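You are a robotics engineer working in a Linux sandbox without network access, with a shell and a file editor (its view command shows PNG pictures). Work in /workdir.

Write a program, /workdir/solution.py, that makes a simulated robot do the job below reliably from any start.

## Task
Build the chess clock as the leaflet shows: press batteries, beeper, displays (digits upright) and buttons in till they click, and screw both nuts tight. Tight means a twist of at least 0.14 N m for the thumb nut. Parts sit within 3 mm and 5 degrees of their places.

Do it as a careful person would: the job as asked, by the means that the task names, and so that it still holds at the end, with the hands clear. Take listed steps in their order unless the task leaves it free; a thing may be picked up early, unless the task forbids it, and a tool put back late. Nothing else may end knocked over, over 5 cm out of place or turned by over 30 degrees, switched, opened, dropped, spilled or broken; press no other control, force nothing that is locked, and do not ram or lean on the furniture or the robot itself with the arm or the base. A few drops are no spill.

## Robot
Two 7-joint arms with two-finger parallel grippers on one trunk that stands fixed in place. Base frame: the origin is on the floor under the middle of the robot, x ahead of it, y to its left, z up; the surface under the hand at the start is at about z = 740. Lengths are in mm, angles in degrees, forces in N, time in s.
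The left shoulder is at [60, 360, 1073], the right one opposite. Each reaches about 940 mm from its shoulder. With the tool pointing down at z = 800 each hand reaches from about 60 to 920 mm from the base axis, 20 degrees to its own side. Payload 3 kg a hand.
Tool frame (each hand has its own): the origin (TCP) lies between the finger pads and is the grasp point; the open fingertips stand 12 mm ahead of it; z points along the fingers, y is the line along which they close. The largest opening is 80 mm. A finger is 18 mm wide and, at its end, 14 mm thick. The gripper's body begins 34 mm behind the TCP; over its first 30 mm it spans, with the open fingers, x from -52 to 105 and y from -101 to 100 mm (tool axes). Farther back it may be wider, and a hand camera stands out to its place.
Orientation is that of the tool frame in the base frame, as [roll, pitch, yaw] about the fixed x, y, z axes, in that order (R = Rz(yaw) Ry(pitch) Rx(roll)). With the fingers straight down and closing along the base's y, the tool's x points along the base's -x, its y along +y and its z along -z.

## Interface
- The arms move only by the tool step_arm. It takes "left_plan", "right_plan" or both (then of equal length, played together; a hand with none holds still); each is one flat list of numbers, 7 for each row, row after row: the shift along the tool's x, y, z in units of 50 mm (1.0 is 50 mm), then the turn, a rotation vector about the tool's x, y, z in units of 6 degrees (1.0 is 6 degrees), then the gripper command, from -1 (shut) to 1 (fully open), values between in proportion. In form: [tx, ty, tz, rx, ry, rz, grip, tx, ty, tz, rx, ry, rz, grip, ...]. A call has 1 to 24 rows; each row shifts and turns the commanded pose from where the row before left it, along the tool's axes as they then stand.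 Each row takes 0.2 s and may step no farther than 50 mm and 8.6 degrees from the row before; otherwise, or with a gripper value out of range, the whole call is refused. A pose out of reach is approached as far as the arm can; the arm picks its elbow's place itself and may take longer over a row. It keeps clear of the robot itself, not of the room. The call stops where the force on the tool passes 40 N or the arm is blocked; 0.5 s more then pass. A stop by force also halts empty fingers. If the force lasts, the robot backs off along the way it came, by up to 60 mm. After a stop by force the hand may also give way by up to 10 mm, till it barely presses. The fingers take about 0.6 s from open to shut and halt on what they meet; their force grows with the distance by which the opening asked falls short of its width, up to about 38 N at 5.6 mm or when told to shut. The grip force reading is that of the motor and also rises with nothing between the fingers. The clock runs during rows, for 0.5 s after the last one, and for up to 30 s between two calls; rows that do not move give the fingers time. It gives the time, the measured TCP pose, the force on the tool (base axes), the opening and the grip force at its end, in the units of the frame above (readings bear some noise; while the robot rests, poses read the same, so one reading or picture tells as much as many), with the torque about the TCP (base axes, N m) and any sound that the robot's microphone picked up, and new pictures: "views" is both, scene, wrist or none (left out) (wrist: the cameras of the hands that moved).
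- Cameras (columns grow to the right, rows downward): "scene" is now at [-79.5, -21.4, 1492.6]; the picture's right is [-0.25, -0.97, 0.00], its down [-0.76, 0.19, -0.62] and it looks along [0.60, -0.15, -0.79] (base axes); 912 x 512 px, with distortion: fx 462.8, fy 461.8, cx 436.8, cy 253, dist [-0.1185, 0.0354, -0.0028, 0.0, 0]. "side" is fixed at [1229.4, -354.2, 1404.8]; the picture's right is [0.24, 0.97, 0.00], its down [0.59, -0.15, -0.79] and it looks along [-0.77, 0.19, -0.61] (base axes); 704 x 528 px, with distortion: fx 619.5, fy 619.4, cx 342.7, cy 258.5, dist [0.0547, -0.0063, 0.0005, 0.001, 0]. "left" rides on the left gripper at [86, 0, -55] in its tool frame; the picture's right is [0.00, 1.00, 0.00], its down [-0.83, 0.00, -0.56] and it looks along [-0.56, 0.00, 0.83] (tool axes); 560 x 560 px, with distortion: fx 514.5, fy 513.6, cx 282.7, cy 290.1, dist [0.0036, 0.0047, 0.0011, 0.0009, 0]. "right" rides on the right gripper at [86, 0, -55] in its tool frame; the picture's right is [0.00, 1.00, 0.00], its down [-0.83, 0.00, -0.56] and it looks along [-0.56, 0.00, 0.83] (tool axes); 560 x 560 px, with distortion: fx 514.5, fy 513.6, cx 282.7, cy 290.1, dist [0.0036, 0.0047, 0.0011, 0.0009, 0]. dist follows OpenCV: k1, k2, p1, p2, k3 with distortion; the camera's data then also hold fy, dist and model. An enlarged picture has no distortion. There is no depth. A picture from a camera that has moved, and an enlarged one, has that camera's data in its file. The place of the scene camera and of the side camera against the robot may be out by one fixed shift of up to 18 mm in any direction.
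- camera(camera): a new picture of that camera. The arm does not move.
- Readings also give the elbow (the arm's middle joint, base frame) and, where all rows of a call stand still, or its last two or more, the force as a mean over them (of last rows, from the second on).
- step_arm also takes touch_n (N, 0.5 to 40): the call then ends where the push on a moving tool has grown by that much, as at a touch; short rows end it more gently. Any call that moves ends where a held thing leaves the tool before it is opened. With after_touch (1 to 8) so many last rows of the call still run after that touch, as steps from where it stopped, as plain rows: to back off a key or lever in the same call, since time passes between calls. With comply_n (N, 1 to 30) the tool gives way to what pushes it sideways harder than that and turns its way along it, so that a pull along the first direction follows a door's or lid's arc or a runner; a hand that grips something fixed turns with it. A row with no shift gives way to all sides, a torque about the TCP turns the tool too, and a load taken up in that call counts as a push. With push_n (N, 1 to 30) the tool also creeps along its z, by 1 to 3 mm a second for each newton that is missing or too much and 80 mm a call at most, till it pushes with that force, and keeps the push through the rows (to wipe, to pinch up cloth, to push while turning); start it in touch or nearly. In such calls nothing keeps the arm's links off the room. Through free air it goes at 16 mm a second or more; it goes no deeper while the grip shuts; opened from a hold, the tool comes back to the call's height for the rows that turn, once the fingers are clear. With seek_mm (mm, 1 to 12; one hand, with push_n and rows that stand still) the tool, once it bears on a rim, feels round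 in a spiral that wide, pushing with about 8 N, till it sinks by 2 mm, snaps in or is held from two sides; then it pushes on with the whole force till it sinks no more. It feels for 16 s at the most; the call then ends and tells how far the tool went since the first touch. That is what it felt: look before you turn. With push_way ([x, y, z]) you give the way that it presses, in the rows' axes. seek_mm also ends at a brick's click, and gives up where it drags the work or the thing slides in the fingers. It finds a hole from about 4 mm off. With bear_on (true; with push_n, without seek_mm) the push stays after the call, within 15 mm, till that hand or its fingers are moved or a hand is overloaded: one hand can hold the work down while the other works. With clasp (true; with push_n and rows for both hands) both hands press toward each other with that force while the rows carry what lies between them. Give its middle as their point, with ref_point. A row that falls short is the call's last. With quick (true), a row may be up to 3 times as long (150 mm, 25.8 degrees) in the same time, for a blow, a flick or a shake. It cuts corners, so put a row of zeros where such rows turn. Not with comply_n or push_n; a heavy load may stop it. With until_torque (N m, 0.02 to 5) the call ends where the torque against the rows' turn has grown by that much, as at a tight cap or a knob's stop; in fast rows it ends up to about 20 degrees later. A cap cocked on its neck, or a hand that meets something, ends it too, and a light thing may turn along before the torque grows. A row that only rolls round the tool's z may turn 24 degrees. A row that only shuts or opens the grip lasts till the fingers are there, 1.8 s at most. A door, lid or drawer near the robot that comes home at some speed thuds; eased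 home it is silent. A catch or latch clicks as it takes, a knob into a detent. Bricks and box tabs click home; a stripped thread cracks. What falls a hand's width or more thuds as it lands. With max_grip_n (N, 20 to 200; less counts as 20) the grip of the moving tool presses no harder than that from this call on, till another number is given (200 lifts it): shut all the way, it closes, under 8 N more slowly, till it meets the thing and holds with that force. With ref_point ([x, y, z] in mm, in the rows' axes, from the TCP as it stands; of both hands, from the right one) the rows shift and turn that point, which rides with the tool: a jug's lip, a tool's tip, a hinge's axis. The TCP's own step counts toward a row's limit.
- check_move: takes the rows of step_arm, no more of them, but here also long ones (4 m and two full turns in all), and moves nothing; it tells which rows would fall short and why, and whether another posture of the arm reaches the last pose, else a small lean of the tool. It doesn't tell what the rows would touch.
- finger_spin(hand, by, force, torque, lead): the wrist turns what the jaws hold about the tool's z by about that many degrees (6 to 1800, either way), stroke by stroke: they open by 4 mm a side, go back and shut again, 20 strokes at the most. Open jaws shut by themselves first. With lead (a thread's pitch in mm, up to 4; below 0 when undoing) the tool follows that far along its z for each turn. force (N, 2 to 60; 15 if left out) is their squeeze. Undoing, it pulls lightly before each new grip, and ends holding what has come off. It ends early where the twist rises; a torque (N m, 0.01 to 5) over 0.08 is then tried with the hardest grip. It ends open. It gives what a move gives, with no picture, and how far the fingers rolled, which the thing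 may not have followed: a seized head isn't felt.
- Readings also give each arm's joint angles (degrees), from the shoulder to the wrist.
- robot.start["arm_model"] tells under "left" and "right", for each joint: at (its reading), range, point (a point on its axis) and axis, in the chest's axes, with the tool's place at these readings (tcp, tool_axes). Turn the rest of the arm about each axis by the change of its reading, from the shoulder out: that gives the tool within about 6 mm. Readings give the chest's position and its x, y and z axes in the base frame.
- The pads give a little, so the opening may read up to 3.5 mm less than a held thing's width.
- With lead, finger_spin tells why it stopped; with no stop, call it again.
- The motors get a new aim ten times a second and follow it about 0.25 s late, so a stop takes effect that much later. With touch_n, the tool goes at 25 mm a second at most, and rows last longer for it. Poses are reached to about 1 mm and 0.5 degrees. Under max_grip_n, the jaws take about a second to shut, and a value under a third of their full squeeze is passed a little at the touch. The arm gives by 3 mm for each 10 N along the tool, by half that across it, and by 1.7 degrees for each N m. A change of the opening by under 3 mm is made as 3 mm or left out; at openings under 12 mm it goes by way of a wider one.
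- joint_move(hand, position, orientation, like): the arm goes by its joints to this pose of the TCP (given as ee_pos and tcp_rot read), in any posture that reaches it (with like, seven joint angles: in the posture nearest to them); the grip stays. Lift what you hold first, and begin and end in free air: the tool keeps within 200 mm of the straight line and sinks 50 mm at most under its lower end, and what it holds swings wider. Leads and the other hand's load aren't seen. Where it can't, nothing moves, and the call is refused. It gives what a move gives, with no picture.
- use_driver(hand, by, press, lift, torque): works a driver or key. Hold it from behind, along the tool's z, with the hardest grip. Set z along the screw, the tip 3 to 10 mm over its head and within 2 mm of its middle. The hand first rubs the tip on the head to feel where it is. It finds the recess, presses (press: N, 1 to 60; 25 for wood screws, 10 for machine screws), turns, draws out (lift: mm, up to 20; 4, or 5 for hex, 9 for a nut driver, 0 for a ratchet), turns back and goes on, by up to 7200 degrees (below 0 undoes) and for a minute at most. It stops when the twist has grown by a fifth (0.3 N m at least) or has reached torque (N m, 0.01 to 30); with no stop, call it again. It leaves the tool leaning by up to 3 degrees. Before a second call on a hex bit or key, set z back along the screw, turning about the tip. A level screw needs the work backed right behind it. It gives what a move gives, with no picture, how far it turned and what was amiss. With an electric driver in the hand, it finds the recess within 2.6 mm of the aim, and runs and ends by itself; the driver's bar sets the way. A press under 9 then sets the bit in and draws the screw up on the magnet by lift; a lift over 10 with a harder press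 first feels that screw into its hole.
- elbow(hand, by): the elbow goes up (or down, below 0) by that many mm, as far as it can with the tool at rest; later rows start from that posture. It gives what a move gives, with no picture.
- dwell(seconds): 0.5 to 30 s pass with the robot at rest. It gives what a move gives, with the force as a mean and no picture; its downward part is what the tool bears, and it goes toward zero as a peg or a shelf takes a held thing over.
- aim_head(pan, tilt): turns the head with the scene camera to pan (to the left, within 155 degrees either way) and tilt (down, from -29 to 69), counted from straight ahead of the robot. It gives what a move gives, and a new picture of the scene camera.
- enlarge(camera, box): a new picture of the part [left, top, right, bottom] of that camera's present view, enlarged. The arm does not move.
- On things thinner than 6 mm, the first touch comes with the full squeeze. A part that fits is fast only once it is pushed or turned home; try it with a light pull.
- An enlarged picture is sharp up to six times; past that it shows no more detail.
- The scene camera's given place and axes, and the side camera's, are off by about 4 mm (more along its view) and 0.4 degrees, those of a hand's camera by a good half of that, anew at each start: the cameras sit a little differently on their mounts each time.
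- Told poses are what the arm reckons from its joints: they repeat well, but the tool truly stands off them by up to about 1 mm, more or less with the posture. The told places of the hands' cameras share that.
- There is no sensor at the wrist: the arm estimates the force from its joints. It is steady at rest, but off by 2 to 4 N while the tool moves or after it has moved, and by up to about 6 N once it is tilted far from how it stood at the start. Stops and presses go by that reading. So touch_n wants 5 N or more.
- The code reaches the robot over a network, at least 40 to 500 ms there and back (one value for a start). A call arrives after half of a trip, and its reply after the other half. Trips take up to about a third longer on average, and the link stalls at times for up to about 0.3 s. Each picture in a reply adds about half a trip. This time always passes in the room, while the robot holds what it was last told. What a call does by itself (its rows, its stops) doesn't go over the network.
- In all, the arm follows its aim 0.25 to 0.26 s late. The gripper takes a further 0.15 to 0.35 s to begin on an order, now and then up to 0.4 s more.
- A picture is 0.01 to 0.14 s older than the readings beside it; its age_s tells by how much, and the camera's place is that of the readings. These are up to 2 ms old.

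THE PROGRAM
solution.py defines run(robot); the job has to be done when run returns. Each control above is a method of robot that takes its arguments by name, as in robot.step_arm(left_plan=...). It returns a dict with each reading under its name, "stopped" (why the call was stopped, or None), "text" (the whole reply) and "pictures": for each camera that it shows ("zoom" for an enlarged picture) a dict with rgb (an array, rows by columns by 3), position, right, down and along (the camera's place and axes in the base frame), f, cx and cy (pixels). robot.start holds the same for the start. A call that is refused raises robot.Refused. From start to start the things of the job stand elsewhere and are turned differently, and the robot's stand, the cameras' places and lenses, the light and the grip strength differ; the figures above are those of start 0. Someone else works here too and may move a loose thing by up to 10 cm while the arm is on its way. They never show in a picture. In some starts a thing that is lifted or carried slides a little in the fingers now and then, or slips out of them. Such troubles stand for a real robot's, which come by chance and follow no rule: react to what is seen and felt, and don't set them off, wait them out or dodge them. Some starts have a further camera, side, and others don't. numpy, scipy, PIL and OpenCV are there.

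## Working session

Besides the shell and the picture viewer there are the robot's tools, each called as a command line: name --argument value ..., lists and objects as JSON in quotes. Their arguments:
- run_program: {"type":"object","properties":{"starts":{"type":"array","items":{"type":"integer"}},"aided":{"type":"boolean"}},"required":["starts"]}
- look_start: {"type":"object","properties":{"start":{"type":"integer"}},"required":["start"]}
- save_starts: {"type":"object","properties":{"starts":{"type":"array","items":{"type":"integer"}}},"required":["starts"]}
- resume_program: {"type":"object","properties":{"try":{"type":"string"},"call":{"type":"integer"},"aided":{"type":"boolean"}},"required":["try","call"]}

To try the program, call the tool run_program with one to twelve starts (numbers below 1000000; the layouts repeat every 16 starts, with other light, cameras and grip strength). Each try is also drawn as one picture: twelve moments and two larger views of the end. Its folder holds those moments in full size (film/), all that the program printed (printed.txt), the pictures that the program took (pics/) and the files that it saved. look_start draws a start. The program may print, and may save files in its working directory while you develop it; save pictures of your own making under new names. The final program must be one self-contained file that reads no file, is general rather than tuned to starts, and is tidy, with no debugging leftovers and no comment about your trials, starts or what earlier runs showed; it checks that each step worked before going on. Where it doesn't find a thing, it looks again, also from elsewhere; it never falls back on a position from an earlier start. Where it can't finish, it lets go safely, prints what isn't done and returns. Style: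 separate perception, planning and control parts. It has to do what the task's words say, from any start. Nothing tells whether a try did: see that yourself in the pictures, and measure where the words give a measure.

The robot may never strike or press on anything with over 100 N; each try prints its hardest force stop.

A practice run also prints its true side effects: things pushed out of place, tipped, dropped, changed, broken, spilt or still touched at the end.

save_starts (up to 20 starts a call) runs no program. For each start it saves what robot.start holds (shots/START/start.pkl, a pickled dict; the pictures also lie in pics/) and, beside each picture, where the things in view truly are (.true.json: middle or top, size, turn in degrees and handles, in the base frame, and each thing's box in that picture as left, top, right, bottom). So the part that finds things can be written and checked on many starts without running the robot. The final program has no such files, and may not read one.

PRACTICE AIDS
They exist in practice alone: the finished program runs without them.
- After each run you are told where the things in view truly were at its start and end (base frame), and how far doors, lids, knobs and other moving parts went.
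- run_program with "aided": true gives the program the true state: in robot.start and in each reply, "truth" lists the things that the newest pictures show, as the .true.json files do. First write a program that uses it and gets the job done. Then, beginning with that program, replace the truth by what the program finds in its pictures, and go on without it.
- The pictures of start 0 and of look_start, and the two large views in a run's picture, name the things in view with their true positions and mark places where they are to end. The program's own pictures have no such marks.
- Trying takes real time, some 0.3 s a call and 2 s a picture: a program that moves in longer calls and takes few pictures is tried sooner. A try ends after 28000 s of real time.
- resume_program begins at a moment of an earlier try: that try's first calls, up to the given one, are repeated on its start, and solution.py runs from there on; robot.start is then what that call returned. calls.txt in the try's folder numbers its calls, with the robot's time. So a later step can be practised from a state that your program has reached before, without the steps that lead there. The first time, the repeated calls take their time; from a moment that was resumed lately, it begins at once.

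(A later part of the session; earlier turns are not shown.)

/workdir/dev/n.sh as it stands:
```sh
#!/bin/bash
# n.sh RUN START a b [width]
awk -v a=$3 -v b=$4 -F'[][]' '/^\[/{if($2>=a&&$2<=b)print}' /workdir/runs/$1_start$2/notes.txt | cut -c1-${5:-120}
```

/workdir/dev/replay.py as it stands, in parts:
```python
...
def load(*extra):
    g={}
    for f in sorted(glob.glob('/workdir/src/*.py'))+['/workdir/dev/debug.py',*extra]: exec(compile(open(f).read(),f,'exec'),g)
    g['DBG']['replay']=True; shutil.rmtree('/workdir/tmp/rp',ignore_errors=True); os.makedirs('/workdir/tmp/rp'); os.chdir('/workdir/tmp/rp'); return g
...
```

View /workdir/tmp/a.png

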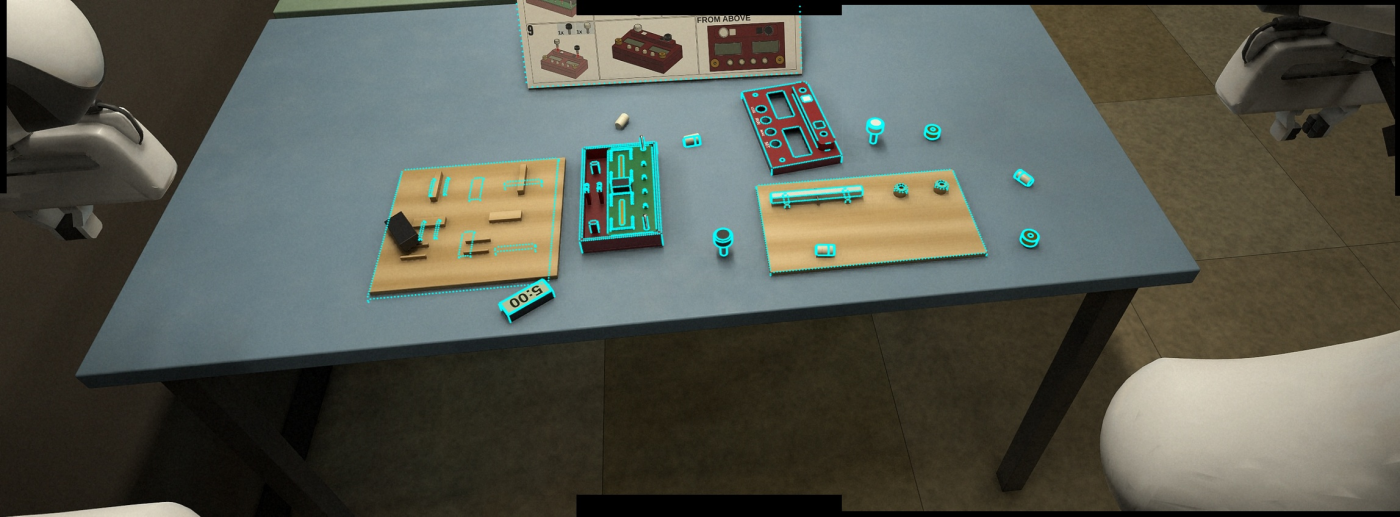

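```bash
cd /workdir && cat src/32_search.py; sed -n 130,189p src/25_parts.py
```

```text
class Sighting:
    """A pose of a kind of thing, and how well a view bears it out (1 is perfect)."""

    def __init__(self, kind, pose, score):
        self.kind, self.pose, self.score = kind, pose, score

    @property
    def centre(self):
        return self.pose(self.kind.middle)


class Stencil:
    """The colours that a shape gives a coarse grid of pixels, with a rim of ground round it."""

    CELLS = 40

    def __init__(self, view, kind, pose):
        centre = pose(kind.middle)
        self.step = view.scale(centre) * kind.span / self.CELLS
        self.origin = view.project(centre)
        corners = (view.project(pose(kind.shape.corners)) - self.origin) / self.step
        self.low = np.floor(corners.min(0).clip(-self.CELLS)).astype(int) - 3
        self.cells = pixel_grid(self.low, corners.max(0).clip(None, self.CELLS) + 4, 1)
        self.pixels = self.origin + self.step * self.cells
        names = view.expected_colours(kind.shape, pose, self.pixels)
        near = cv2.dilate((names != "").astype(np.uint8), np.ones((5, 5), np.uint8)) > 0
        self.weights = colour_weights(names, kind.shape.colour) * near[..., None]
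        groups = [(names == name) & near for name in np.unique(names) if name != "any"]
        whole = sum(np.sqrt(group.sum()) for group in groups if (self.weights[group] > 0).any())
        for group in groups:
            own = (self.weights[group] > 0).any()
            self.weights[group] /= np.sqrt(group.sum()) * whole if own else 1.6 * max(group.sum(), 20)


def visible_colours(view, pixels, depth):
    """Colour shares at the pixels, and which of the pixels show things at that depth at all."""
    points = view.camera.p + depth * view.rays(pixels.reshape(-1, 2))
    free = view.contains(pixels) & ~view.hidden(points).reshape(pixels.shape[:-1])
    return view.colours(pixels), free


def colour_support(view, kind, pose):
    """How well the colours in the picture agree with the shape at that pose."""
    stencil = Stencil(view, kind, pose)
    shares, free = visible_colours(view, stencil.pixels, view.depth(pose(kind.middle)))
    seen = np.maximum(stencil.weights[free], 0).sum()
    return float((stencil.weights * shares)[free].sum() / max(seen, 0.4))


def mark_support(view, shape, pose):
    """From -1 to 1: whether the shape's dark marks are there, if the view can show them."""
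    contrasts = []
    for pair in shape.marks:
        pair = np.array(pair, float)
        if view.shows(pose(pair)).all() and not shape.hides(pose.inverse()(view.camera.p), pair, 0).any():
            dark, light = tints(sample(view.smooth, view.project(pose(pair))[None]))[0, :, 2]
            contrasts.append(np.clip((light - dark) / 0.2 - 1, -1, 1))
    return float(np.mean(contrasts)) if contrasts else 0.0


def judge(view, kind, pose):
    score = (colour_support(view, kind, pose) + edge_support([view], kind.shape, pose)) / 2
    return Sighting(kind, pose, score + 0.1 * mark_support(view, kind.shape, pose))


def rest_poses(kind, rest, yaws):
    if kind.round and rest.tilt % 180 < 1:
        yaws = [0]
    return [flat_pose([0, 0, 0], yaw) @ rest for yaw in yaws]


def stencil_matches(view, kind, pixel, floor, reach, poses):
    """For each resting pose, its best place within reach (mm) of a pixel, with its score."""
    matches, seen = [], {}
    for pose in poses:
        middle = pose(kind.middle)
        level_z = floor + middle[2]
        centre = view.at_height(pixel, level_z)
        stencil = Stencil(view, kind, pose.shifted(centre - middle))
        shift = int(reach * Stencil.CELLS / kind.span) + 1
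        edge = Stencil.CELLS + 5 + shift
        if round(level_z) not in seen:
            pixels = pixel + stencil.step * pixel_grid([-edge] * 2, [edge + 1] * 2, 1)
            shares, free = visible_colours(view, pixels, view.depth(centre))
            seen[round(level_z)] = np.where(free[..., None], shares, np.float32(0.3))
        left, top = stencil.low + edge - shift
        rows, columns = np.array(stencil.weights.shape[:2]) + 2 * shift
        window = seen[round(level_z)][top:top + rows, left:left + columns]
        scores = sum(cv2.matchTemplate(np.ascontiguousarray(window[..., index]),
                                       np.ascontiguousarray(stencil.weights[..., index]), cv2.TM_CCORR)
                     for index in np.flatnonzero(stencil.weights.any((0, 1))))
        _, score, _, cell = cv2.minMaxLoc(scores)
        found = view.at_height(pixel + stencil.step * (np.array(cell) - shift), level_z)
        matches.append((score, pose.shifted(found - middle)))
    return matches


ASKEW = 12.0                                # the tilt of a thing that has come to lie on others


def resting_spread(kind, sway):
    return [10, 10, 0.4 + sway * kind.span / 200, sway, sway, 15]


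def stages_for(kind):
    """Matching stages that begin with a reach to suit the kind's size."""
    wide = [(True, kind.span * share) for share in (0.06, 0.04) if kind.span * share > 6]
    return wide + [stage for stage in ROUGH_STAGES if stage[1] < kind.span / 7] + FINE_STAGES[:3]


def settled(view, kind, pose):
    """The sighting that a rough pose leads to; askew only if it will not do as it rests."""
    sighting = judge(view, kind, fit([view], kind.shape, pose, resting_spread(kind, kind.sway), stages_for(kind)))
    if 0.2 < sighting.score < 0.62 and kind in PARTS:
        askew = judge(view, kind, fit([view], kind.shape, pose, resting_spread(kind, ASKEW), stages_for(kind)))
        askew.score -= 0.05
        return max(sighting, askew, key=lambda rival: rival.score)
    return sighting


def best_near(view, kind, pixel, floor, reach, yaws=range(0, 360, 12)):
    """The best sighting of a kind within reach (mm) of a pixel, resting on that floor."""
    rivals = []
    for rest in kind.rests:
        matches = stencil_matches(view, kind, pixel, floor, reach, rest_poses(kind, rest, yaws))
        score, pose = max(matches, key=lambda match: match[0])
        rivals.append((score, pose, rest))
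        turned = [match for match in matches if abs(wrap(turn_of(match[1].R @ pose.R.T)[2])) > 150]
        if turned and kind is not BATTERY and kind is not ROCKER:
            rivals.append((*max(turned, key=lambda match: match[0]), rest))
    bar = max(0.2, max(rival[0] for rival in rivals) - 0.2)
    sightings = []
    for score, pose, rest in rivals:
        if score >= bar:
            sightings.append(settled(view, kind, pose))
            sightings[-1].score -= 0.0 if rest is kind.rests[0] else 0.03
    return max(sightings, key=lambda sighting: sighting.score, default=None)


class ColourMap:
    """A view's colours at a coarse pitch, with what is already accounted for struck out."""

    def __init__(self, view, pitch):
        self.view = view
        self.step = pitch * view.scale(view.at_height(view.size / 2, TABLE_Z))
        self.pixels = pixel_grid([0, 0], view.size, self.step)
        self.shares = view.colours(self.pixels)
        self.open = np.ones(self.pixels.shape[:2], bool)

    def strike(self, shape, pose, grounds=(), margin=2):
        """Strikes out a thing, but for those of its colours on which another thing would show."""
        corners = self.view.project(pose(shape.corners))
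        inside = np.ones_like(self.open)
        if self.view.depth(pose(shape.corners)).min() > 1:
            inside = ((self.pixels >= corners.min(0)) & (self.pixels <= corners.max(0))).all(-1)
        covered = np.zeros(self.open.shape, np.uint8)
        covered[inside] = ~np.isin(self.view.expected_colours(shape, pose, self.pixels[inside]), ("", *grounds))
        self.open &= cv2.dilate(covered, np.ones((2 * margin + 1,) * 2, np.uint8)) == 0

    def blobs(self, colours, least, solid=False):
        """Middle pixel and size (mm) of each patch of these colours with at least that area (mm2)."""
        share = sum(self.shares[..., COLOURS.index(colour)] for colour in colours)
        mask = ((cv2.blur(share, (3, 3)) > 0.45) & self.open).astype(np.uint8)
        if solid:
            mask = cv2.morphologyEx(mask, cv2.MORPH_OPEN, np.ones((7, 7), np.uint8))
        _, _, stats, middles = cv2.connectedComponentsWithStats(mask)
        found = []
        for (*_, width, height, area), middle in zip(stats[1:], middles[1:]):
            pixel = middle * self.step
            pitch = self.step / self.view.scale(self.view.at_height(pixel, TABLE_Z))
            if area * pitch ** 2 >= least:
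                found.append((pixel, max(width, height) * pitch))
        return found


def square_tray_shape():
    shape = Shape("wood", 4.0)
    shape.block(0, 0, 220, 210, 0, 8)
    for x in (-57, 57):
        shape.block(x, 63, 7.5, 48, 8, 17)
    for x in (-58, 39):
        shape.block(x, 1, 40, 14, 8, 12)
    for x, y in itertools.product((-68, 9), (-39.3, -58)):
        shape.block(x, y, 30, 3, 8, 12)
    return shape


def long_tray_shape():
    shape = Shape("wood", 4.0)
    shape.block(0, 0, 270, 150, 0, 8)
    for x in (-100, -20):
        shape.block(x, 38, 6, 20, 8, 15)
    for x in (53, 108):
        shape.lathe(x, 38, [(8, 8), (8, 18)], [1])
        shape.spot(x, 38, 4.5, 18, "any")
    return shape


def leaflet_shape():
    """The printed plate, with its origin at the middle of its foot."""
    shape = Shape("white", 8.0)
    shape.box(0, 151, 423, 302, -3, 0)
    shape.rect(0, 151, 423, 302, 0)
    shape.box(0, 150, 380, 250, 0, 0.1, "any")
    return shape


FINGERTIP = 12.0


@functools.cache
def fingers_shape(opening):
    """The two fingers in the tool frame."""
    shape = Shape("black", 2.5)
    for side in (-1, 1):
        for width, inner, outer, low, high in ((18, 0, 14, -6, FINGERTIP), (20, 5, 20, -15, -6), (22, 7, 25, -34, -15)):
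            shape.block(0, side * (opening + inner + outer) / 2, width, outer - inner, low, high)
    return shape


@functools.cache
def hand_shape(opening):
    """The fingers with the gripper's body, its camera and the wrist."""
    shape = Shape("black", 10.0)
    shape.include(fingers_shape(opening), Pose())
    shape.block(0, 0, 46, 202, -44, -34)
    shape.block(0, 0, 62, 202, -112, -44)
    shape.block(-40, 0, 24, 40, -86, -45)
    shape.block(93, 0, 32, 30, -88, -52)
    shape.block(55, 0, 60, 12, -102, -70)
    shape.block(0, 0, 96, 184, -150, -112)
    shape.lathe(0, 0, [(65, -270), (65, -150)], [0, 1])
    return shape
```

```bash
cd /workdir && cat src/20_shape.py; sed -n 1,200p src/30_view.py | grep -n "^def \|^class \|    def " 
```

```text
# ======================================================================================
# Shapes: the edges, the bulk and the colours of every part, each in its own frame
# ======================================================================================


class Shape:
    """Sampled edges to match against pictures, and coloured boxes and upright rods as bulk."""

    def __init__(self, colour, spacing):
        self.colour, self.spacing = colour, spacing
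        self.points, self.tangents = np.zeros((0, 3)), np.zeros((0, 3))
        self.fillets = np.zeros((0, 3))     # from each point to the axis of its edge's rounding
        self.curve_of = np.zeros(0, int)
        self.flanks = []                    # x, y, (radius, z), (radius, z)
        self.boxes = np.zeros((0, 2, 3))    # lowest and highest corner
        self.rods = np.zeros((0, 5))        # x, y, radius, lowest z, highest z
        self.box_colours, self.rod_colours = [], []
        self.marks = []                     # a dark and a light point, to tell its ends apart

    def _curve(self, points, tangents, fillets=0.0):
        number = self.curve_of.max(initial=-1) + 1
        self.points = np.vstack([self.points, points])
        self.tangents = np.vstack([self.tangents, tangents])
        self.fillets = np.vstack([self.fillets, np.zeros_like(points) + fillets])
        self.curve_of = np.r_[self.curve_of, np.full(len(points), number)]

    def _shares(self, length):
        count = max(2, int(round(length / self.spacing)))
        return (np.arange(count) + 1.0) / (count + 1)

    def line(self, a, b, fillet=0.0):
        a, b = np.array(a, float), np.array(b, float)
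        shares = self._shares(np.linalg.norm(b - a))
        self._curve(a + shares[:, None] * (b - a), np.tile(unit(b - a), (len(shares), 1)), fillet)

    def rect(self, x, y, length, width, z, corner=0.0, radius=0.0):
        """A level rectangle; its edges are rounded as a top's, or with a radius below zero as a bottom's."""
        dx, dy = length / 2, width / 2
        for side in (-1, 1):
            inward = -side * abs(radius)
            self.line([x - dx + corner, y + side * dy, z], [x + dx - corner, y + side * dy, z], [0, inward, -radius])
            self.line([x + side * dx, y - dy + corner, z], [x + side * dx, y + dy - corner, z], [inward, 0, -radius])

    def ring(self, x, y, radius, z):
        count = max(12, int(2 * np.pi * radius / self.spacing))
        angles = np.arange(count) * 2 * np.pi / count
        cos, sin, zero = np.cos(angles), np.sin(angles), np.zeros(count)
        self._curve(np.c_[x + radius * cos, y + radius * sin, zero + z], np.c_[-sin, cos, zero])

    def uprights(self, x, y, length, width, low, high, radius=0.0):
        for sx, sy in itertools.product((-1, 1), repeat=2):
            place = [x + sx * length / 2, y + sy * width / 2]
            self.line([*place, low], [*place, high], [-sx * radius, -sy * radius, 0])

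    def box(self, x, y, length, width, low, high, colour=None):
        corners = [[x - length / 2, y - width / 2, low], [x + length / 2, y + width / 2, high]]
        self.boxes = np.concatenate([self.boxes, [corners]])
        self.box_colours.append(colour or self.colour)

    def rod(self, x, y, radius, low, high, colour=None):
        self.rods = np.vstack([self.rods, [x, y, radius, low, high]])
        self.rod_colours.append(colour or self.colour)

    def block(self, x, y, length, width, low, high, colour=None, radius=0.0):
        """A box with its top and upright edges, rounded to that radius."""
        self.box(x, y, length, width, low, high, colour)
        self.rect(x, y, length, width, high, radius=radius)
        self.uprights(x, y, length, width, low, high, radius)

    def patch(self, x, y, length, width, z, colour):
        """A rectangle of another colour on a top face."""
        self.box(x, y, length, width, z - 0.05, z + 0.05, colour)
        self.rect(x, y, length, width, z)

    def spot(self, x, y, radius, z, colour):
        """A circle of another colour, or the mouth of a hole, on a top or bottom face."""
        self.rod(x, y, radius, z - 0.05, z + 0.05, colour)
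        self.ring(x, y, radius, z)

    def lathe(self, x, y, profile, rims, colour=None):
        """A solid of revolution from (radius, z) corners, z rising; rims are those that show."""
        for index in rims:
            self.ring(x, y, *profile[index])
        for (r0, z0), (r1, z1) in zip(profile, profile[1:]):
            if z1 > z0:
                self.rod(x, y, min(r0, r1), z0, z1, colour)
            if z1 - z0 > 1.5:
                self.flanks.append((x, y, (r0, z0), (r1, z1)))

    def include(self, other, pose):
        """Adds another shape at a pose that is square to this one's axes, or nearly so."""
        for number in np.unique(other.curve_of):
            own = other.curve_of == number
            self._curve(pose(other.points[own]), other.tangents[own] @ pose.R.T, other.fillets[own] @ pose.R.T)
        boxes = list(zip(other.boxes, other.box_colours))
        for (x, y, radius, low, high), colour in zip(other.rods, other.rod_colours):
            if pose.tilt < 10:
                self.rod(*pose([x, y, 0])[:2], radius, low + pose.p[2], high + pose.p[2], colour)
            else:
                boxes.append((np.array([[x, y, low], [x, y, high]]) + np.outer([-0.8, 0.8], [radius, radius, 0]), colour))
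        for corners, colour in boxes:
            middle, size = pose(corners.mean(0)), np.abs(pose.R.round()) @ (corners[1] - corners[0])
            self.box(*middle[:2], *size[:2], middle[2] - size[2] / 2, middle[2] + size[2] / 2, colour)
        if pose.tilt < 10:
            self.flanks += [(*pose([x, y, 0])[:2], (r0, z0 + pose.p[2]), (r1, z1 + pose.p[2]))
                            for x, y, (r0, z0), (r1, z1) in other.flanks]

    def probes(self):
        """Points on the edges and corners, for measuring gaps."""
        corners = [list(itertools.product(*box.T)) for box in self.boxes]
        rims = [[x, y, z] + radius * level(angle) for x, y, radius, *heights in self.rods
                for z in heights for angle in range(0, 360, 45)]
        return np.vstack([self.points[::2], *corners, *rims])

    def bounds(self):
        """The lowest and highest corner of a box round the whole shape."""
        x, y, radius, low, high = self.rods.T
        corners = np.vstack([*self.boxes, np.c_[x - radius, y - radius, low],
                             np.c_[x + radius, y + radius, high]])
        return corners.min(0), corners.max(0)

    @property
    def corners(self):
        return np.array(list(itertools.product(*zip(*self.bounds))))

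    def edges(self, eye):
        """Points and tangents of all edges and of the flanks' outlines, and how far rounding shifts each."""
        across = unit(np.cross(self.tangents, self.points - eye))
        facing = (across * self.fillets).sum(1, keepdims=True)
        radius = np.linalg.norm(self.fillets, axis=1, keepdims=True) / np.sqrt(2)
        shifts = np.where(np.abs(facing) > radius, self.fillets - np.sign(facing) * radius * across, 0.3 * self.fillets)
        points, tangents = [self.points], [self.tangents]
        for x, y, (r0, z0), (r1, z1) in self.flanks:
            sight = eye - [x, y, z0]
            cosine = (r0 + (r1 - r0) / (z1 - z0) * sight[2]) / max(np.hypot(sight[0], sight[1]), 1e-6)
            shares = self._shares(z1 - z0)[:, None]
            for side in (-1, 1) if abs(cosine) < 0.9 else ():
                out = level(heading(sight) + side * np.degrees(np.arccos(cosine)))
                a, b = [x, y, z0] + r0 * out, [x, y, z1] + r1 * out
                points.append(a + shares * (b - a))
                tangents.append(np.tile(unit(b - a), (len(shares), 1)))
        points = np.vstack(points)
        return points, np.vstack(tangents), np.pad(shifts, ((0, len(points) - len(shifts)), (0, 0)))

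    def entries(self, eye, rays, skin=0.0):
        """For each ray and each solid, less its skin, how far along the ray it begins."""
        rays = np.where(np.abs(rays) < 1e-9, 1e-9, rays)
        low, high = self.boxes[:, 0] + skin - eye, self.boxes[:, 1] - skin - eye
        enter, leave = 0.0, np.where((low < high).all(1), np.inf, -np.inf)
        for axis in range(3):
            near, far = low[:, axis] / rays[:, axis, None], high[:, axis] / rays[:, axis, None]
            enter, leave = np.maximum(enter, np.minimum(near, far)), np.minimum(leave, np.maximum(near, far))
        boxes = np.where(enter < leave, enter, np.inf)
        start = eye[:2] - self.rods[:, :2]
        a = (rays[:, :2] ** 2).sum(1)[:, None]
        b = rays[:, :2] @ start.T
        square = b * b - a * ((start ** 2).sum(1) - (self.rods[:, 2] - skin) ** 2)
        root = np.sqrt(np.maximum(square, 0))
        low, high = self.rods[:, 3] + skin - eye[2], self.rods[:, 4] - skin - eye[2]
        near, far = low / rays[:, 2:], high / rays[:, 2:]
        enter = np.maximum(np.maximum((-b - root) / a, np.minimum(near, far)), 0)
        leave = np.minimum((-b + root) / a, np.maximum(near, far))
        return np.hstack([boxes, np.where((enter < leave) & (low < high), enter, np.inf)])

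    def hides(self, eye, points, skin=0.12):
        """Which points lie behind the bulk as seen from eye."""
        return (self.entries(eye, points - eye, skin) < 1).any(1)

    def colours_along(self, eye, rays):
        """The name of the colour that each ray meets; an empty one where it passes by."""
        entries = self.entries(eye, rays)
        names = np.array(self.box_colours + self.rod_colours)
        return np.where(np.isfinite(entries).any(1), names[entries.argmin(1)], "")

    def distance(self, points):
        """How far each point is from the bulk; below zero inside it."""
        middle, half = self.boxes.mean(1), (self.boxes[:, 1] - self.boxes[:, 0]) / 2
        beyond = np.abs(points[:, None] - middle) - half
        boxes = np.linalg.norm(np.maximum(beyond, 0), axis=2) + np.minimum(beyond.max(2), 0)
        radial = np.linalg.norm(points[:, None, :2] - self.rods[:, :2], axis=2) - self.rods[:, 2]
        axial = np.maximum(self.rods[:, 3] - points[:, 2:], points[:, 2:] - self.rods[:, 4])
        rods = np.hypot(np.maximum(radial, 0), np.maximum(axial, 0)) + np.minimum(np.maximum(radial, axial), 0)
        return np.hstack([boxes, rods]).min(1)


1:class View:
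4:    def __init__(self, picture, correction=None, palette=None):
19:    def screened(self, screens):
25:    def project(self, points):
29:    def rays(self, pixels):
34:    def at_height(self, pixels, z):
38:    def depth(self, points):
41:    def scale(self, point):
45:    def contains(self, pixels, margin=0.0):
48:    def hidden(self, points, skin=-0.6):
55:    def shows(self, points):
59:    def expected_colours(self, shape, pose, pixels):
64:    def colours(self, pixels):
68:def camera_pose(picture):
74:def stitched(pictures):
90:def sample(image, pixels):
97:def pixel_grid(low, high, step):
101:class Edges:
104:    def __init__(self, view, shape, pose):
119:    def __len__(self):
122:    def _profiles(self, offsets, breadth):
128:    def match_colour(self, reach):
145:    def evidence(self, reach, pitch):
154:    def match_contrast(self, reach):
171:    def misses(self, pose):
175:    def slopes(self, pose):
183:    def trust(self, misses, reach):
189:def matched_edges(views, shape, pose, by_colour, reach):
```

```bash
cd /workdir && dev/n.sh 032 36 262 430 140 | grep -v "swing\|clock \[\|held\|feel\|frame" | cut -c1-130; python3 - <<'E'
import cv2,pickle,numpy as np
im=cv2.imread('/workdir/runs/032_start36/o0288_survey.jpg'); a=cv2.resize(im,None,fx=1300/im.shape[1],fy=1300/im.shape[1],interpolation=cv2.INTER_AREA)
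w=pickle.load(open('/workdir/runs/032_start36/d0288_survey.pkl','rb'))['views'][0]['rgb'][...,::-1].astype('u1')
cv2.imwrite('/workdir/tmp/a.png',np.vstack([a,np.pad(w[:330],((0,0),(0,a.shape[1]-w.shape[1]),(0,0)))]))
E
```

```text
[270]  measured button [760.8, -61.7, 746.6] tilt90.0 d [0.1, -0.4, -0.3] sup [0.76, 0.75]
[273]  close [-0.2, 0.5, 0.1, -0.1, -0.0, -0.2] sup0.78
[278]  SB the right fingers met something
[288]  survey unseen [('leaflet', 1), ('button', 1)]
[288] == button 1
[288]  pick button right 24 [761.2, -62.8, 746.6]
[295]  measured button [760.7, -61.8, 747.1] tilt90.0 d [0.1, -0.6, 0.3] sup [0.56, 0.81]
[298]  close [-0.1, 0.7, 0.1, -0.0, -0.0, 0.0] sup0.78
[303]  SB the right fingers met something
[313]  survey unseen [('leaflet', 1), ('button', 2)]
[313] == button 1
[313]  pick button right 29 [549.2, -136.5, 746.5]
[320]  measured button [547.7, -136.4, 746.5] tilt90.0 d [-0.3, 0.0, -0.3] sup [0.84, 0.76]
[323]  close [0.3, 0.0, 0.2, -0.0, -0.0, -0.1] sup0.93
[328]  grip right button 21.2 at [-0.2, 11.0, 6.5] err [0.2, 0.0, 0.0, -0.1, -0.0, 0.3]
[336]  DOWN button right at [510.    0.  746.5], turned 90.0, tilted 90.0
[336]  pick button right 6 [510.0, 11.0, 746.5]
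[343]  measured button [507.9, 11.1, 746.5] tilt90.0 d [0.2, 0.5, -0.2] sup [0.73, 0.92]
[346]  close [0.1, -0.4, 0.2, -0.0, -0.0, -0.1] sup0.93
[351]  grip right button 12.2 at [2.5, 0.0, 6.6] err [0.0, 0.3, 0.5, -0.2, 0.1, 0.1]
[352]  handover
[363]  across [0.2, 1.4, -0.1, 0.3, -0.1, 0.2] sup0.64
[368]  grip left button 11.5 at [-0.7, -0.0, 26.3] err [0.7, -0.1, 0.4, -0.3, 0.0, 0.0]
[386]    ! step_arm snap stopped in row 10 (left hand): the force on the tool changed by as much as was asked; the commanded pose 
[388] == button 2
[388]  SEARCH button
[397]  discovered button [760.5, -62.5, 746.5] 90
[397]  pick button right 24 [760.5, -62.5, 746.5]
[404]  measured button [760.3, -61.6, 746.5] tilt90.0 d [-0.2, -0.1, -0.3] sup [0.96, 0.54]
[408]  close [0.6, 0.4, 0.2, -0.1, -0.0, 0.0] sup0.78
[413]  SB the right fingers met something
[425]  survey unseen [('leaflet', 1), ('button', 1)]
[425] == button 2
[425]  pick button left 48 [761.2, -62.8, 746.6]
```

View /workdir/tmp/a.png

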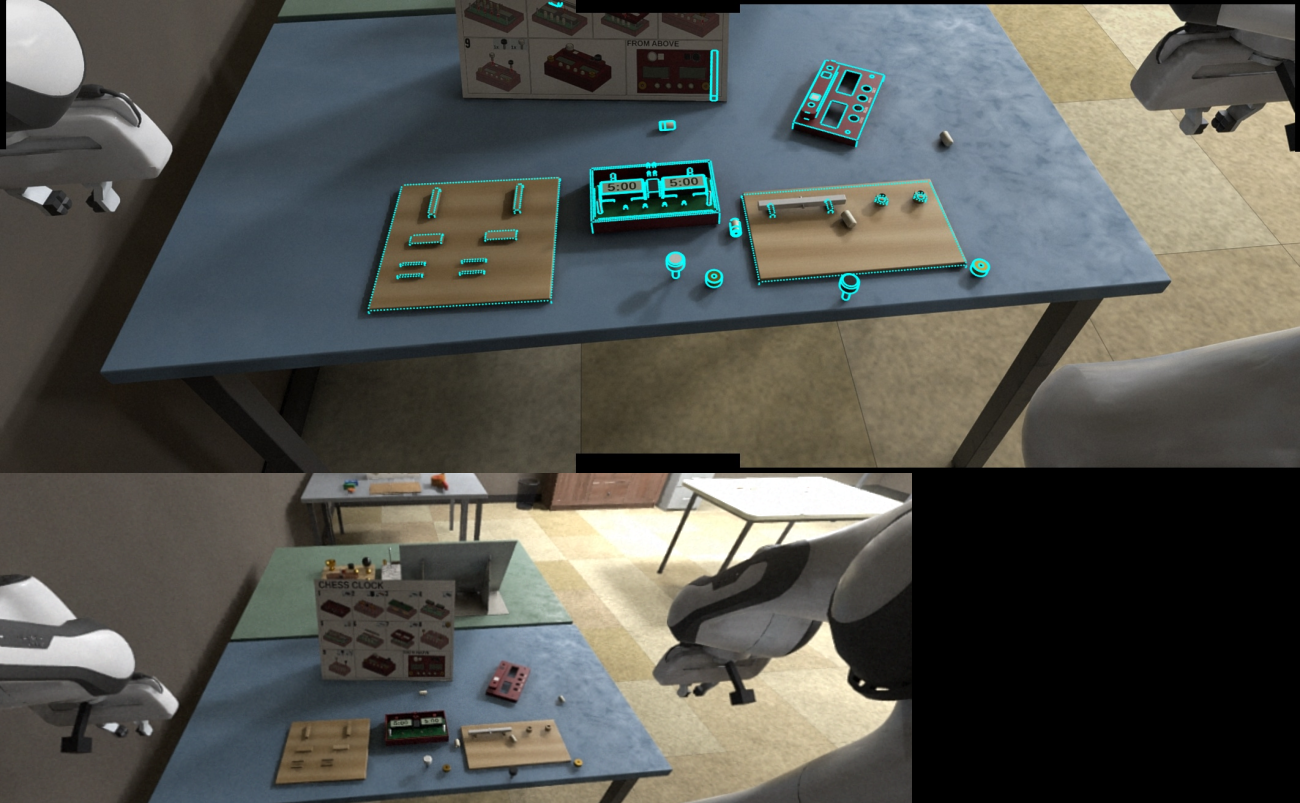

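```bash
cd /workdir && cat src/28_palette.py; sed -n 1,18p src/30_view.py; sed -n 101,251p src/30_view.py; ls dev; ls shots | wc -l
```

```text
# ======================================================================================
# Perception: colours, pictures, and the finding and fitting of shapes in them
# ======================================================================================

# Shades of each colour, as tints (see below) relative to the table's: weight, middle, spread.
SHADES = [
    ("table", 0.77, (0.004, -0.002, -0.04), (0.019, 0.016, 0.21)),
    ("table", 0.23, (0.009, -0.009, -0.35), (0.024, 0.018, 0.36)),
    ("wood", 0.44, (0.342, -0.456, 0.09), (0.020, 0.027, 0.18)),
    ("wood", 0.39, (0.311, -0.396, 0.08), (0.018, 0.029, 0.27)),
    ("wood", 0.17, (0.360, -0.489, -0.72), (0.040, 0.074, 0.44)),
    ("red", 0.28, (0.643, -0.110, -0.41), (0.166, 0.020, 0.29)),
    ("red", 0.40, (1.053, -0.092, -0.64), (0.107, 0.020, 0.21)),
    ("red", 0.33, (1.107, -0.038, -1.49), (0.379, 0.058, 0.39)),
    ("green", 0.20, (-0.224, -0.383, -0.25), (0.122, 0.078, 0.28)),
    ("green", 0.35, (-0.656, -0.614, -0.71), (0.102, 0.048, 0.19)),
    ("green", 0.44, (-0.904, -0.694, -0.89), (0.053, 0.026, 0.18)),
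    ("glass", 0.46, (0.109, -0.259, 0.27), (0.016, 0.029, 0.18)),
    ("glass", 0.54, (0.098, -0.279, 0.12), (0.016, 0.018, 0.23)),
    ("black", 0.45, (0.167, -0.111, -0.90), (0.028, 0.024, 0.30)),
    ("black", 0.21, (0.262, -0.268, -1.37), (0.127, 0.118, 0.37)),
    ("black", 0.33, (0.016, -0.002, -1.57), (0.048, 0.037, 0.30)),
    ("orange", 0.38, (0.555, -0.871, -0.16), (0.037, 0.191, 0.29)),
    ("orange", 0.62, (0.623, -1.532, -0.56), (0.023, 0.243, 0.29)),
    ("brass", 0.49, (0.415, -1.109, -0.35), (0.024, 0.100, 0.31)),
    ("brass", 0.27, (0.240, -0.904, -0.87), (0.034, 0.162, 0.19)),
    ("brass", 0.24, (0.449, -1.316, -1.03), (0.059, 0.120, 0.30)),
    ("brass", 0.10, (0.200, -0.700, 0.60), (0.040, 0.200, 0.25)),
    ("cream", 0.47, (0.209, -0.257, 0.38), (0.015, 0.020, 0.22)),
    ("cream", 0.36, (0.210, -0.266, 0.22), (0.017, 0.021, 0.25)),
    ("cream", 0.18, (0.165, -0.214, -0.39), (0.053, 0.063, 0.27)),
    ("white", 0.65, (0.181, -0.162, 0.45), (0.016, 0.016, 0.22)),
    ("white", 0.17, (0.206, -0.183, -0.21), (0.078, 0.061, 0.27)),
    ("white", 0.18, (0.297, -0.340, -0.37), (0.019, 0.030, 0.17)),
]
COLOURS = list(dict.fromkeys(name for name, *_ in SHADES))


def tints(rgb):
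    """Red against green, blue against green, and brightness, all as logarithms."""
    log = np.log(np.asarray(rgb, np.float32) + 6)
    return np.stack([log[..., 0] - log[..., 1], log[..., 2] - log[..., 1], log.mean(-1)], -1)


class Palette:
    """Tells colours apart for one camera, whose cast it takes from the blue table."""

    MIDDLES = np.array([middle for _, _, middle, _ in SHADES], np.float32)
    SPREADS = np.array([spread for *_, spread in SHADES], np.float32)
    MEMBERS = np.array([[weight * (name == colour) for colour in COLOURS] for name, weight, *_ in SHADES], np.float32)

    def __init__(self, rgb):
        pixels = tints(cv2.blur(rgb, (5, 5))[::3, ::3]).reshape(-1, 3)
        pixels = pixels[pixels[:, 2] > np.percentile(pixels[:, 2], 90) - 0.9]
        blueness = pixels[:, 1] - pixels[:, 0]
        self.cast = np.median(pixels[np.abs(blueness - np.percentile(blueness, 90)) < 0.03], axis=0)
        for _ in range(3):
            near = np.linalg.norm(pixels[:, :2] - self.cast[:2], axis=1) < 0.05
            self.cast = np.median(pixels[near], axis=0)

    def shares(self, rgb):
        """For each pixel, how likely each of COLOURS is."""
        tint = (tints(rgb) - self.cast).reshape(-1, 3)
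        sharp = self.SPREADS ** -2
        square = tint ** 2 @ sharp.T - 2 * tint @ (self.MIDDLES * sharp).T + (self.MIDDLES ** 2 * sharp).sum(1)
        density = (1 + square / 7) ** -5 / self.SPREADS.prod(1) @ self.MEMBERS
        return (density / (density.sum(1, keepdims=True) + 0.3)).reshape(*np.shape(rgb)[:-1], -1)


def colour_weights(names, own):
    """Turns colour names into weights on COLOURS; the ground round a part is 'not its own'."""
    weights = (np.asarray(names)[..., None] == np.array(COLOURS)).astype(np.float32)
    weights[np.isin(names, ("", "other")), COLOURS.index(own)] = -1
    return weights


class View:
    """An undistorted picture with its camera; correction is the camera's error on its mount."""

    def __init__(self, picture, correction=None, palette=None):
        self.focal = np.array([picture["f"], picture.get("fy", picture["f"])], float)
        self.centre = np.array([picture["cx"], picture["cy"]], float)
        self.rgb = np.ascontiguousarray(picture["rgb"])
        if "dist" in picture:
            matrix = np.diag([*self.focal, 1.0])
            matrix[:2, 2] = self.centre
            self.rgb = cv2.undistort(self.rgb, matrix, np.array(picture["dist"], float))
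        self.size = np.array(self.rgb.shape[1::-1])
        self.told = camera_pose(picture)
        self.camera = self.told @ (correction or Pose())
        self.smooth = cv2.GaussianBlur(self.rgb.astype(np.float32), (0, 0), 0.8)
        self.palette = palette or Palette(self.rgb)
        self.screens = []                   # (shape, pose) of things that hide parts of the view

class Edges:
    """The edge points of a shape that a view shows, and where the picture has their edges."""

    def __init__(self, view, shape, pose):
        self.view, self.shape, self.pose = view, shape, pose
        self.scale = view.scale(pose.p)
        eye = pose.inverse()(view.camera.p)
        sharp, tangents, shifts = shape.edges(eye)
        points = sharp + shifts
        pixels = view.project(pose(points))
        along = view.project(pose(points + 0.1 * tangents)) - pixels
        keep = view.contains(pixels, 4) & (np.linalg.norm(along, axis=1) > 0.025 * self.scale)
        keep[keep] = ~shape.hides(eye, sharp[keep]) & ~view.hidden(pose(sharp[keep]))
        self.points, self.pixels = points[keep], pixels[keep]
        self.normals = unit(along[keep]) @ np.array([[0.0, 1.0], [-1.0, 0.0]])
        self.found = np.zeros(len(self.points))
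        self.weights = np.zeros(len(self.points))

    def __len__(self):
        return len(self.points)

    def _profiles(self, offsets, breadth):
        sideways = self.normals[:, ::-1] * [1, -1]
        line = self.pixels[:, None] + offsets[None, :, None] * self.normals[:, None]
        return sum(sample(self.view.smooth, line + shift * sideways[:, None])
                   for shift in (-breadth, 0, breadth)) / 3

    def match_colour(self, reach):
        """Finds along each normal, within reach (mm), where the colours change as they should."""
        sides = [self.view.expected_colours(self.shape, self.pose, self.pixels + step * self.scale * self.normals)
                 for step in (-0.7, 0.7)]
        before, after = (np.maximum(colour_weights(names, self.shape.colour), 0) for names in sides)
        pitch = max(0.6, reach * self.scale / 14)
        depth = max(3, int(round(1.2 * self.scale / pitch)))
        count = int(np.ceil(reach * self.scale / pitch)) + depth
        offsets = (np.arange(2 * count) - count + 0.5) * pitch
        profile = np.einsum("pok,pk->po", self.view.palette.shares(self._profiles(offsets, 1.0)), before - after)
        sums = np.pad(np.cumsum(profile, 1), ((0, 0), (1, 0)))
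        drop = (2 * sums[:, depth:-depth] - sums[:, :-2 * depth] - sums[:, 2 * depth:]) / depth
        places = np.arange(depth - count, count - depth + 1) * pitch
        best = (drop * np.exp(-0.7 * (places / (reach * self.scale)) ** 2)).argmax(1)
        self.found = places[best]
        self.weights = np.clip((drop[np.arange(len(best)), best] - 0.2) / 0.3, 0, 1)

    def evidence(self, reach, pitch):
        """For each point and each offset along its normal (pixels), how clear a step lies there."""
        count = int(np.ceil(reach / pitch)) + 2
        profile = self._profiles(np.arange(-count, count + 1) * pitch, 1.5)
        slope = np.linalg.norm(profile[:, 2:] - profile[:, :-2], axis=2)
        peak = (slope[:, 1:-1] >= slope[:, :-2]) & (slope[:, 1:-1] > slope[:, 2:])
        excess = np.maximum(slope[:, 1:-1] - 2 * np.median(slope), 0)
        return peak * excess / (excess + 8)

    def match_contrast(self, reach):
        """Finds along each normal, within reach (mm), the clearest step in the picture."""
        reach = max(1.5, reach * self.scale)
        pitch = max(0.5, reach / 12)
        count = int(np.ceil(reach / pitch)) + 3
        offsets = np.arange(-count, count + 1) * pitch
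        profile = self._profiles(offsets, 1.5)
        slope = np.linalg.norm(profile[:, 4:] - profile[:, :-4], axis=2)
        middle, places = slope[:, 1:-1], offsets[3:-3]
        peak = (middle >= slope[:, :-2]) & (middle > slope[:, 2:])
        best = (peak * np.sqrt(middle) * np.exp(-(places / reach) ** 2)).argmax(1)
        rows = np.arange(len(best))
        before, top, after = slope[rows, best], slope[rows, best + 1], slope[rows, best + 2]
        bend = np.minimum(before - 2 * top + after, -1e-6)
        self.found = places[best] + pitch * np.clip((before - after) / (2 * bend), -0.5, 0.5)
        self.weights = peak[rows, best] * np.clip((top - 4.0) / 14.0, 0, 1)

    def misses(self, pose):
        """How far, in pixels, the edges at this pose lie from those found."""
        return ((self.view.project(pose(self.points)) - self.pixels) * self.normals).sum(1) - self.found

    def slopes(self, pose):
        """Change of the misses with a nudge of the pose."""
        view, world = self.view, pose(self.points)
        local = view.camera.inverse()(world)
        scaled = self.normals * view.focal / local[:, 2:]
        gradient = np.c_[scaled, -(scaled * local[:, :2]).sum(1) / local[:, 2]] @ view.camera.R.T
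        return np.c_[gradient, np.radians(np.cross(world - pose.p, gradient))]

    def trust(self, misses, reach):
        """Least-squares weights that pass over stray matches; the wider the search, the less."""
        noise = max(0.6, 0.4 * reach * self.scale)
        return self.weights / (1 + (misses / noise) ** 2) ** 2 / (2 * noise) ** 2


def matched_edges(views, shape, pose, by_colour, reach):
    """For each view that shows the shape, its edges with their matches."""
    edges = [seen for seen in (Edges(view, shape, pose) for view in views) if len(seen)]
    for seen in edges:
        (seen.match_colour if by_colour else seen.match_contrast)(reach)
    return edges


ROUGH_STAGES = [(True, 6.0), (True, 3.5), (True, 2.0), (True, 1.2)]
FINE_STAGES = [(False, 1.0), (False, 0.7), (False, 0.45), (False, 0.35)]


def fit(views, shape, pose, spread, stages=ROUGH_STAGES + FINE_STAGES, prior=None):
    """The pose at which the shape's edges meet the pictures'; spread is the doubt about prior."""
    prior, firmness = prior or pose, np.diag(np.asarray(spread, float) ** -2)
    for by_colour, reach in stages:
        edges = matched_edges(views, shape, pose, by_colour, reach)
        for _ in range(3):
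            matrix, pull = firmness.copy(), firmness @ prior.offset_from(pose)
            for seen in edges:
                misses, slopes = seen.misses(pose), seen.slopes(pose)
                weighted = slopes.T * seen.trust(misses, reach)
                matrix += weighted @ slopes
                pull -= weighted @ misses
            pose = pose.nudged(np.linalg.solve(matrix, pull))
    return pose


def edge_support(views, shape, pose):
    """The share of the shape's visible edges that the pictures bear out."""
    shares = [seen.weights * np.exp(-(seen.found / max(1.2, 0.4 * seen.scale)) ** 2)
              for seen in matched_edges(views, shape, pose, False, 0.8)]
    return float(np.concatenate(shares).mean()) if shares else 0.0


def vote(views, shape, pose, spread):
    """The pose, within about that spread, at which most of the shape's edges fall on the pictures'."""
    spread, pitch, half = np.asarray(spread, float), 0.15, 40
    edges = [seen for seen in (Edges(view, shape, pose) for view in views) if len(seen)]
    if not edges:
        return pose
    table = np.vstack([seen.evidence(half * pitch * seen.scale - 1e-6, pitch * seen.scale) for seen in edges])
    slopes = np.vstack([seen.slopes(pose) / seen.scale for seen in edges])
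    every = len(table) // 400 + 1
    table, slopes = table[::every], slopes[::every]
    random, rows = np.random.default_rng(0), np.arange(len(table))
    best, scatter = np.zeros((1, 6)), np.diag(spread ** 2)
    for blur in (0.7, 0.5, 0.35, 0.25, 0.2):
        blurred = np.max([np.roll(table, step, 1) * np.exp(-0.5 * (step * pitch / blur) ** 2) for step in range(-9, 10)], 0)
        steps = best[random.integers(len(best), size=3000)] + random.multivariate_normal(np.zeros(6), scatter, 3000)
        steps = np.vstack([best, np.zeros(6), steps])
        columns = np.round(steps @ slopes.T / pitch).astype(int).clip(-half, half) + half
        scores = blurred[rows, columns].mean(1) - 0.004 * ((steps / spread) ** 2).sum(1)
        best = steps[np.argsort(-scores)[:40]]
        scatter = np.linalg.inv(slopes.T @ slopes / len(slopes) / (0.3 * blur) ** 2 + np.diag(4 / spread ** 2))
    return pose.nudged(best[0])


def refine(views, shape, pose, spread):
    """The fit that begins where the vote falls."""
    return fit(views, shape, vote(views, shape, pose, spread), spread, FINE_STAGES[2:], pose)


base.py
collect.py
core.py
data.py
debug.py
dims.py
dumps.py
ed.py
exp1.py
exp2.py
exp3.py
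exp4.py
exp5.py
exp6.py
exp7.py
feel.py
lg.py
m.py
maps.py
measure.py
mk.sh
models0.py
mont.py
n.sh
nuts.py
rect.py
replay.py
res.sh
show.py
sum.sh
tail.sh
tr.py
16
```

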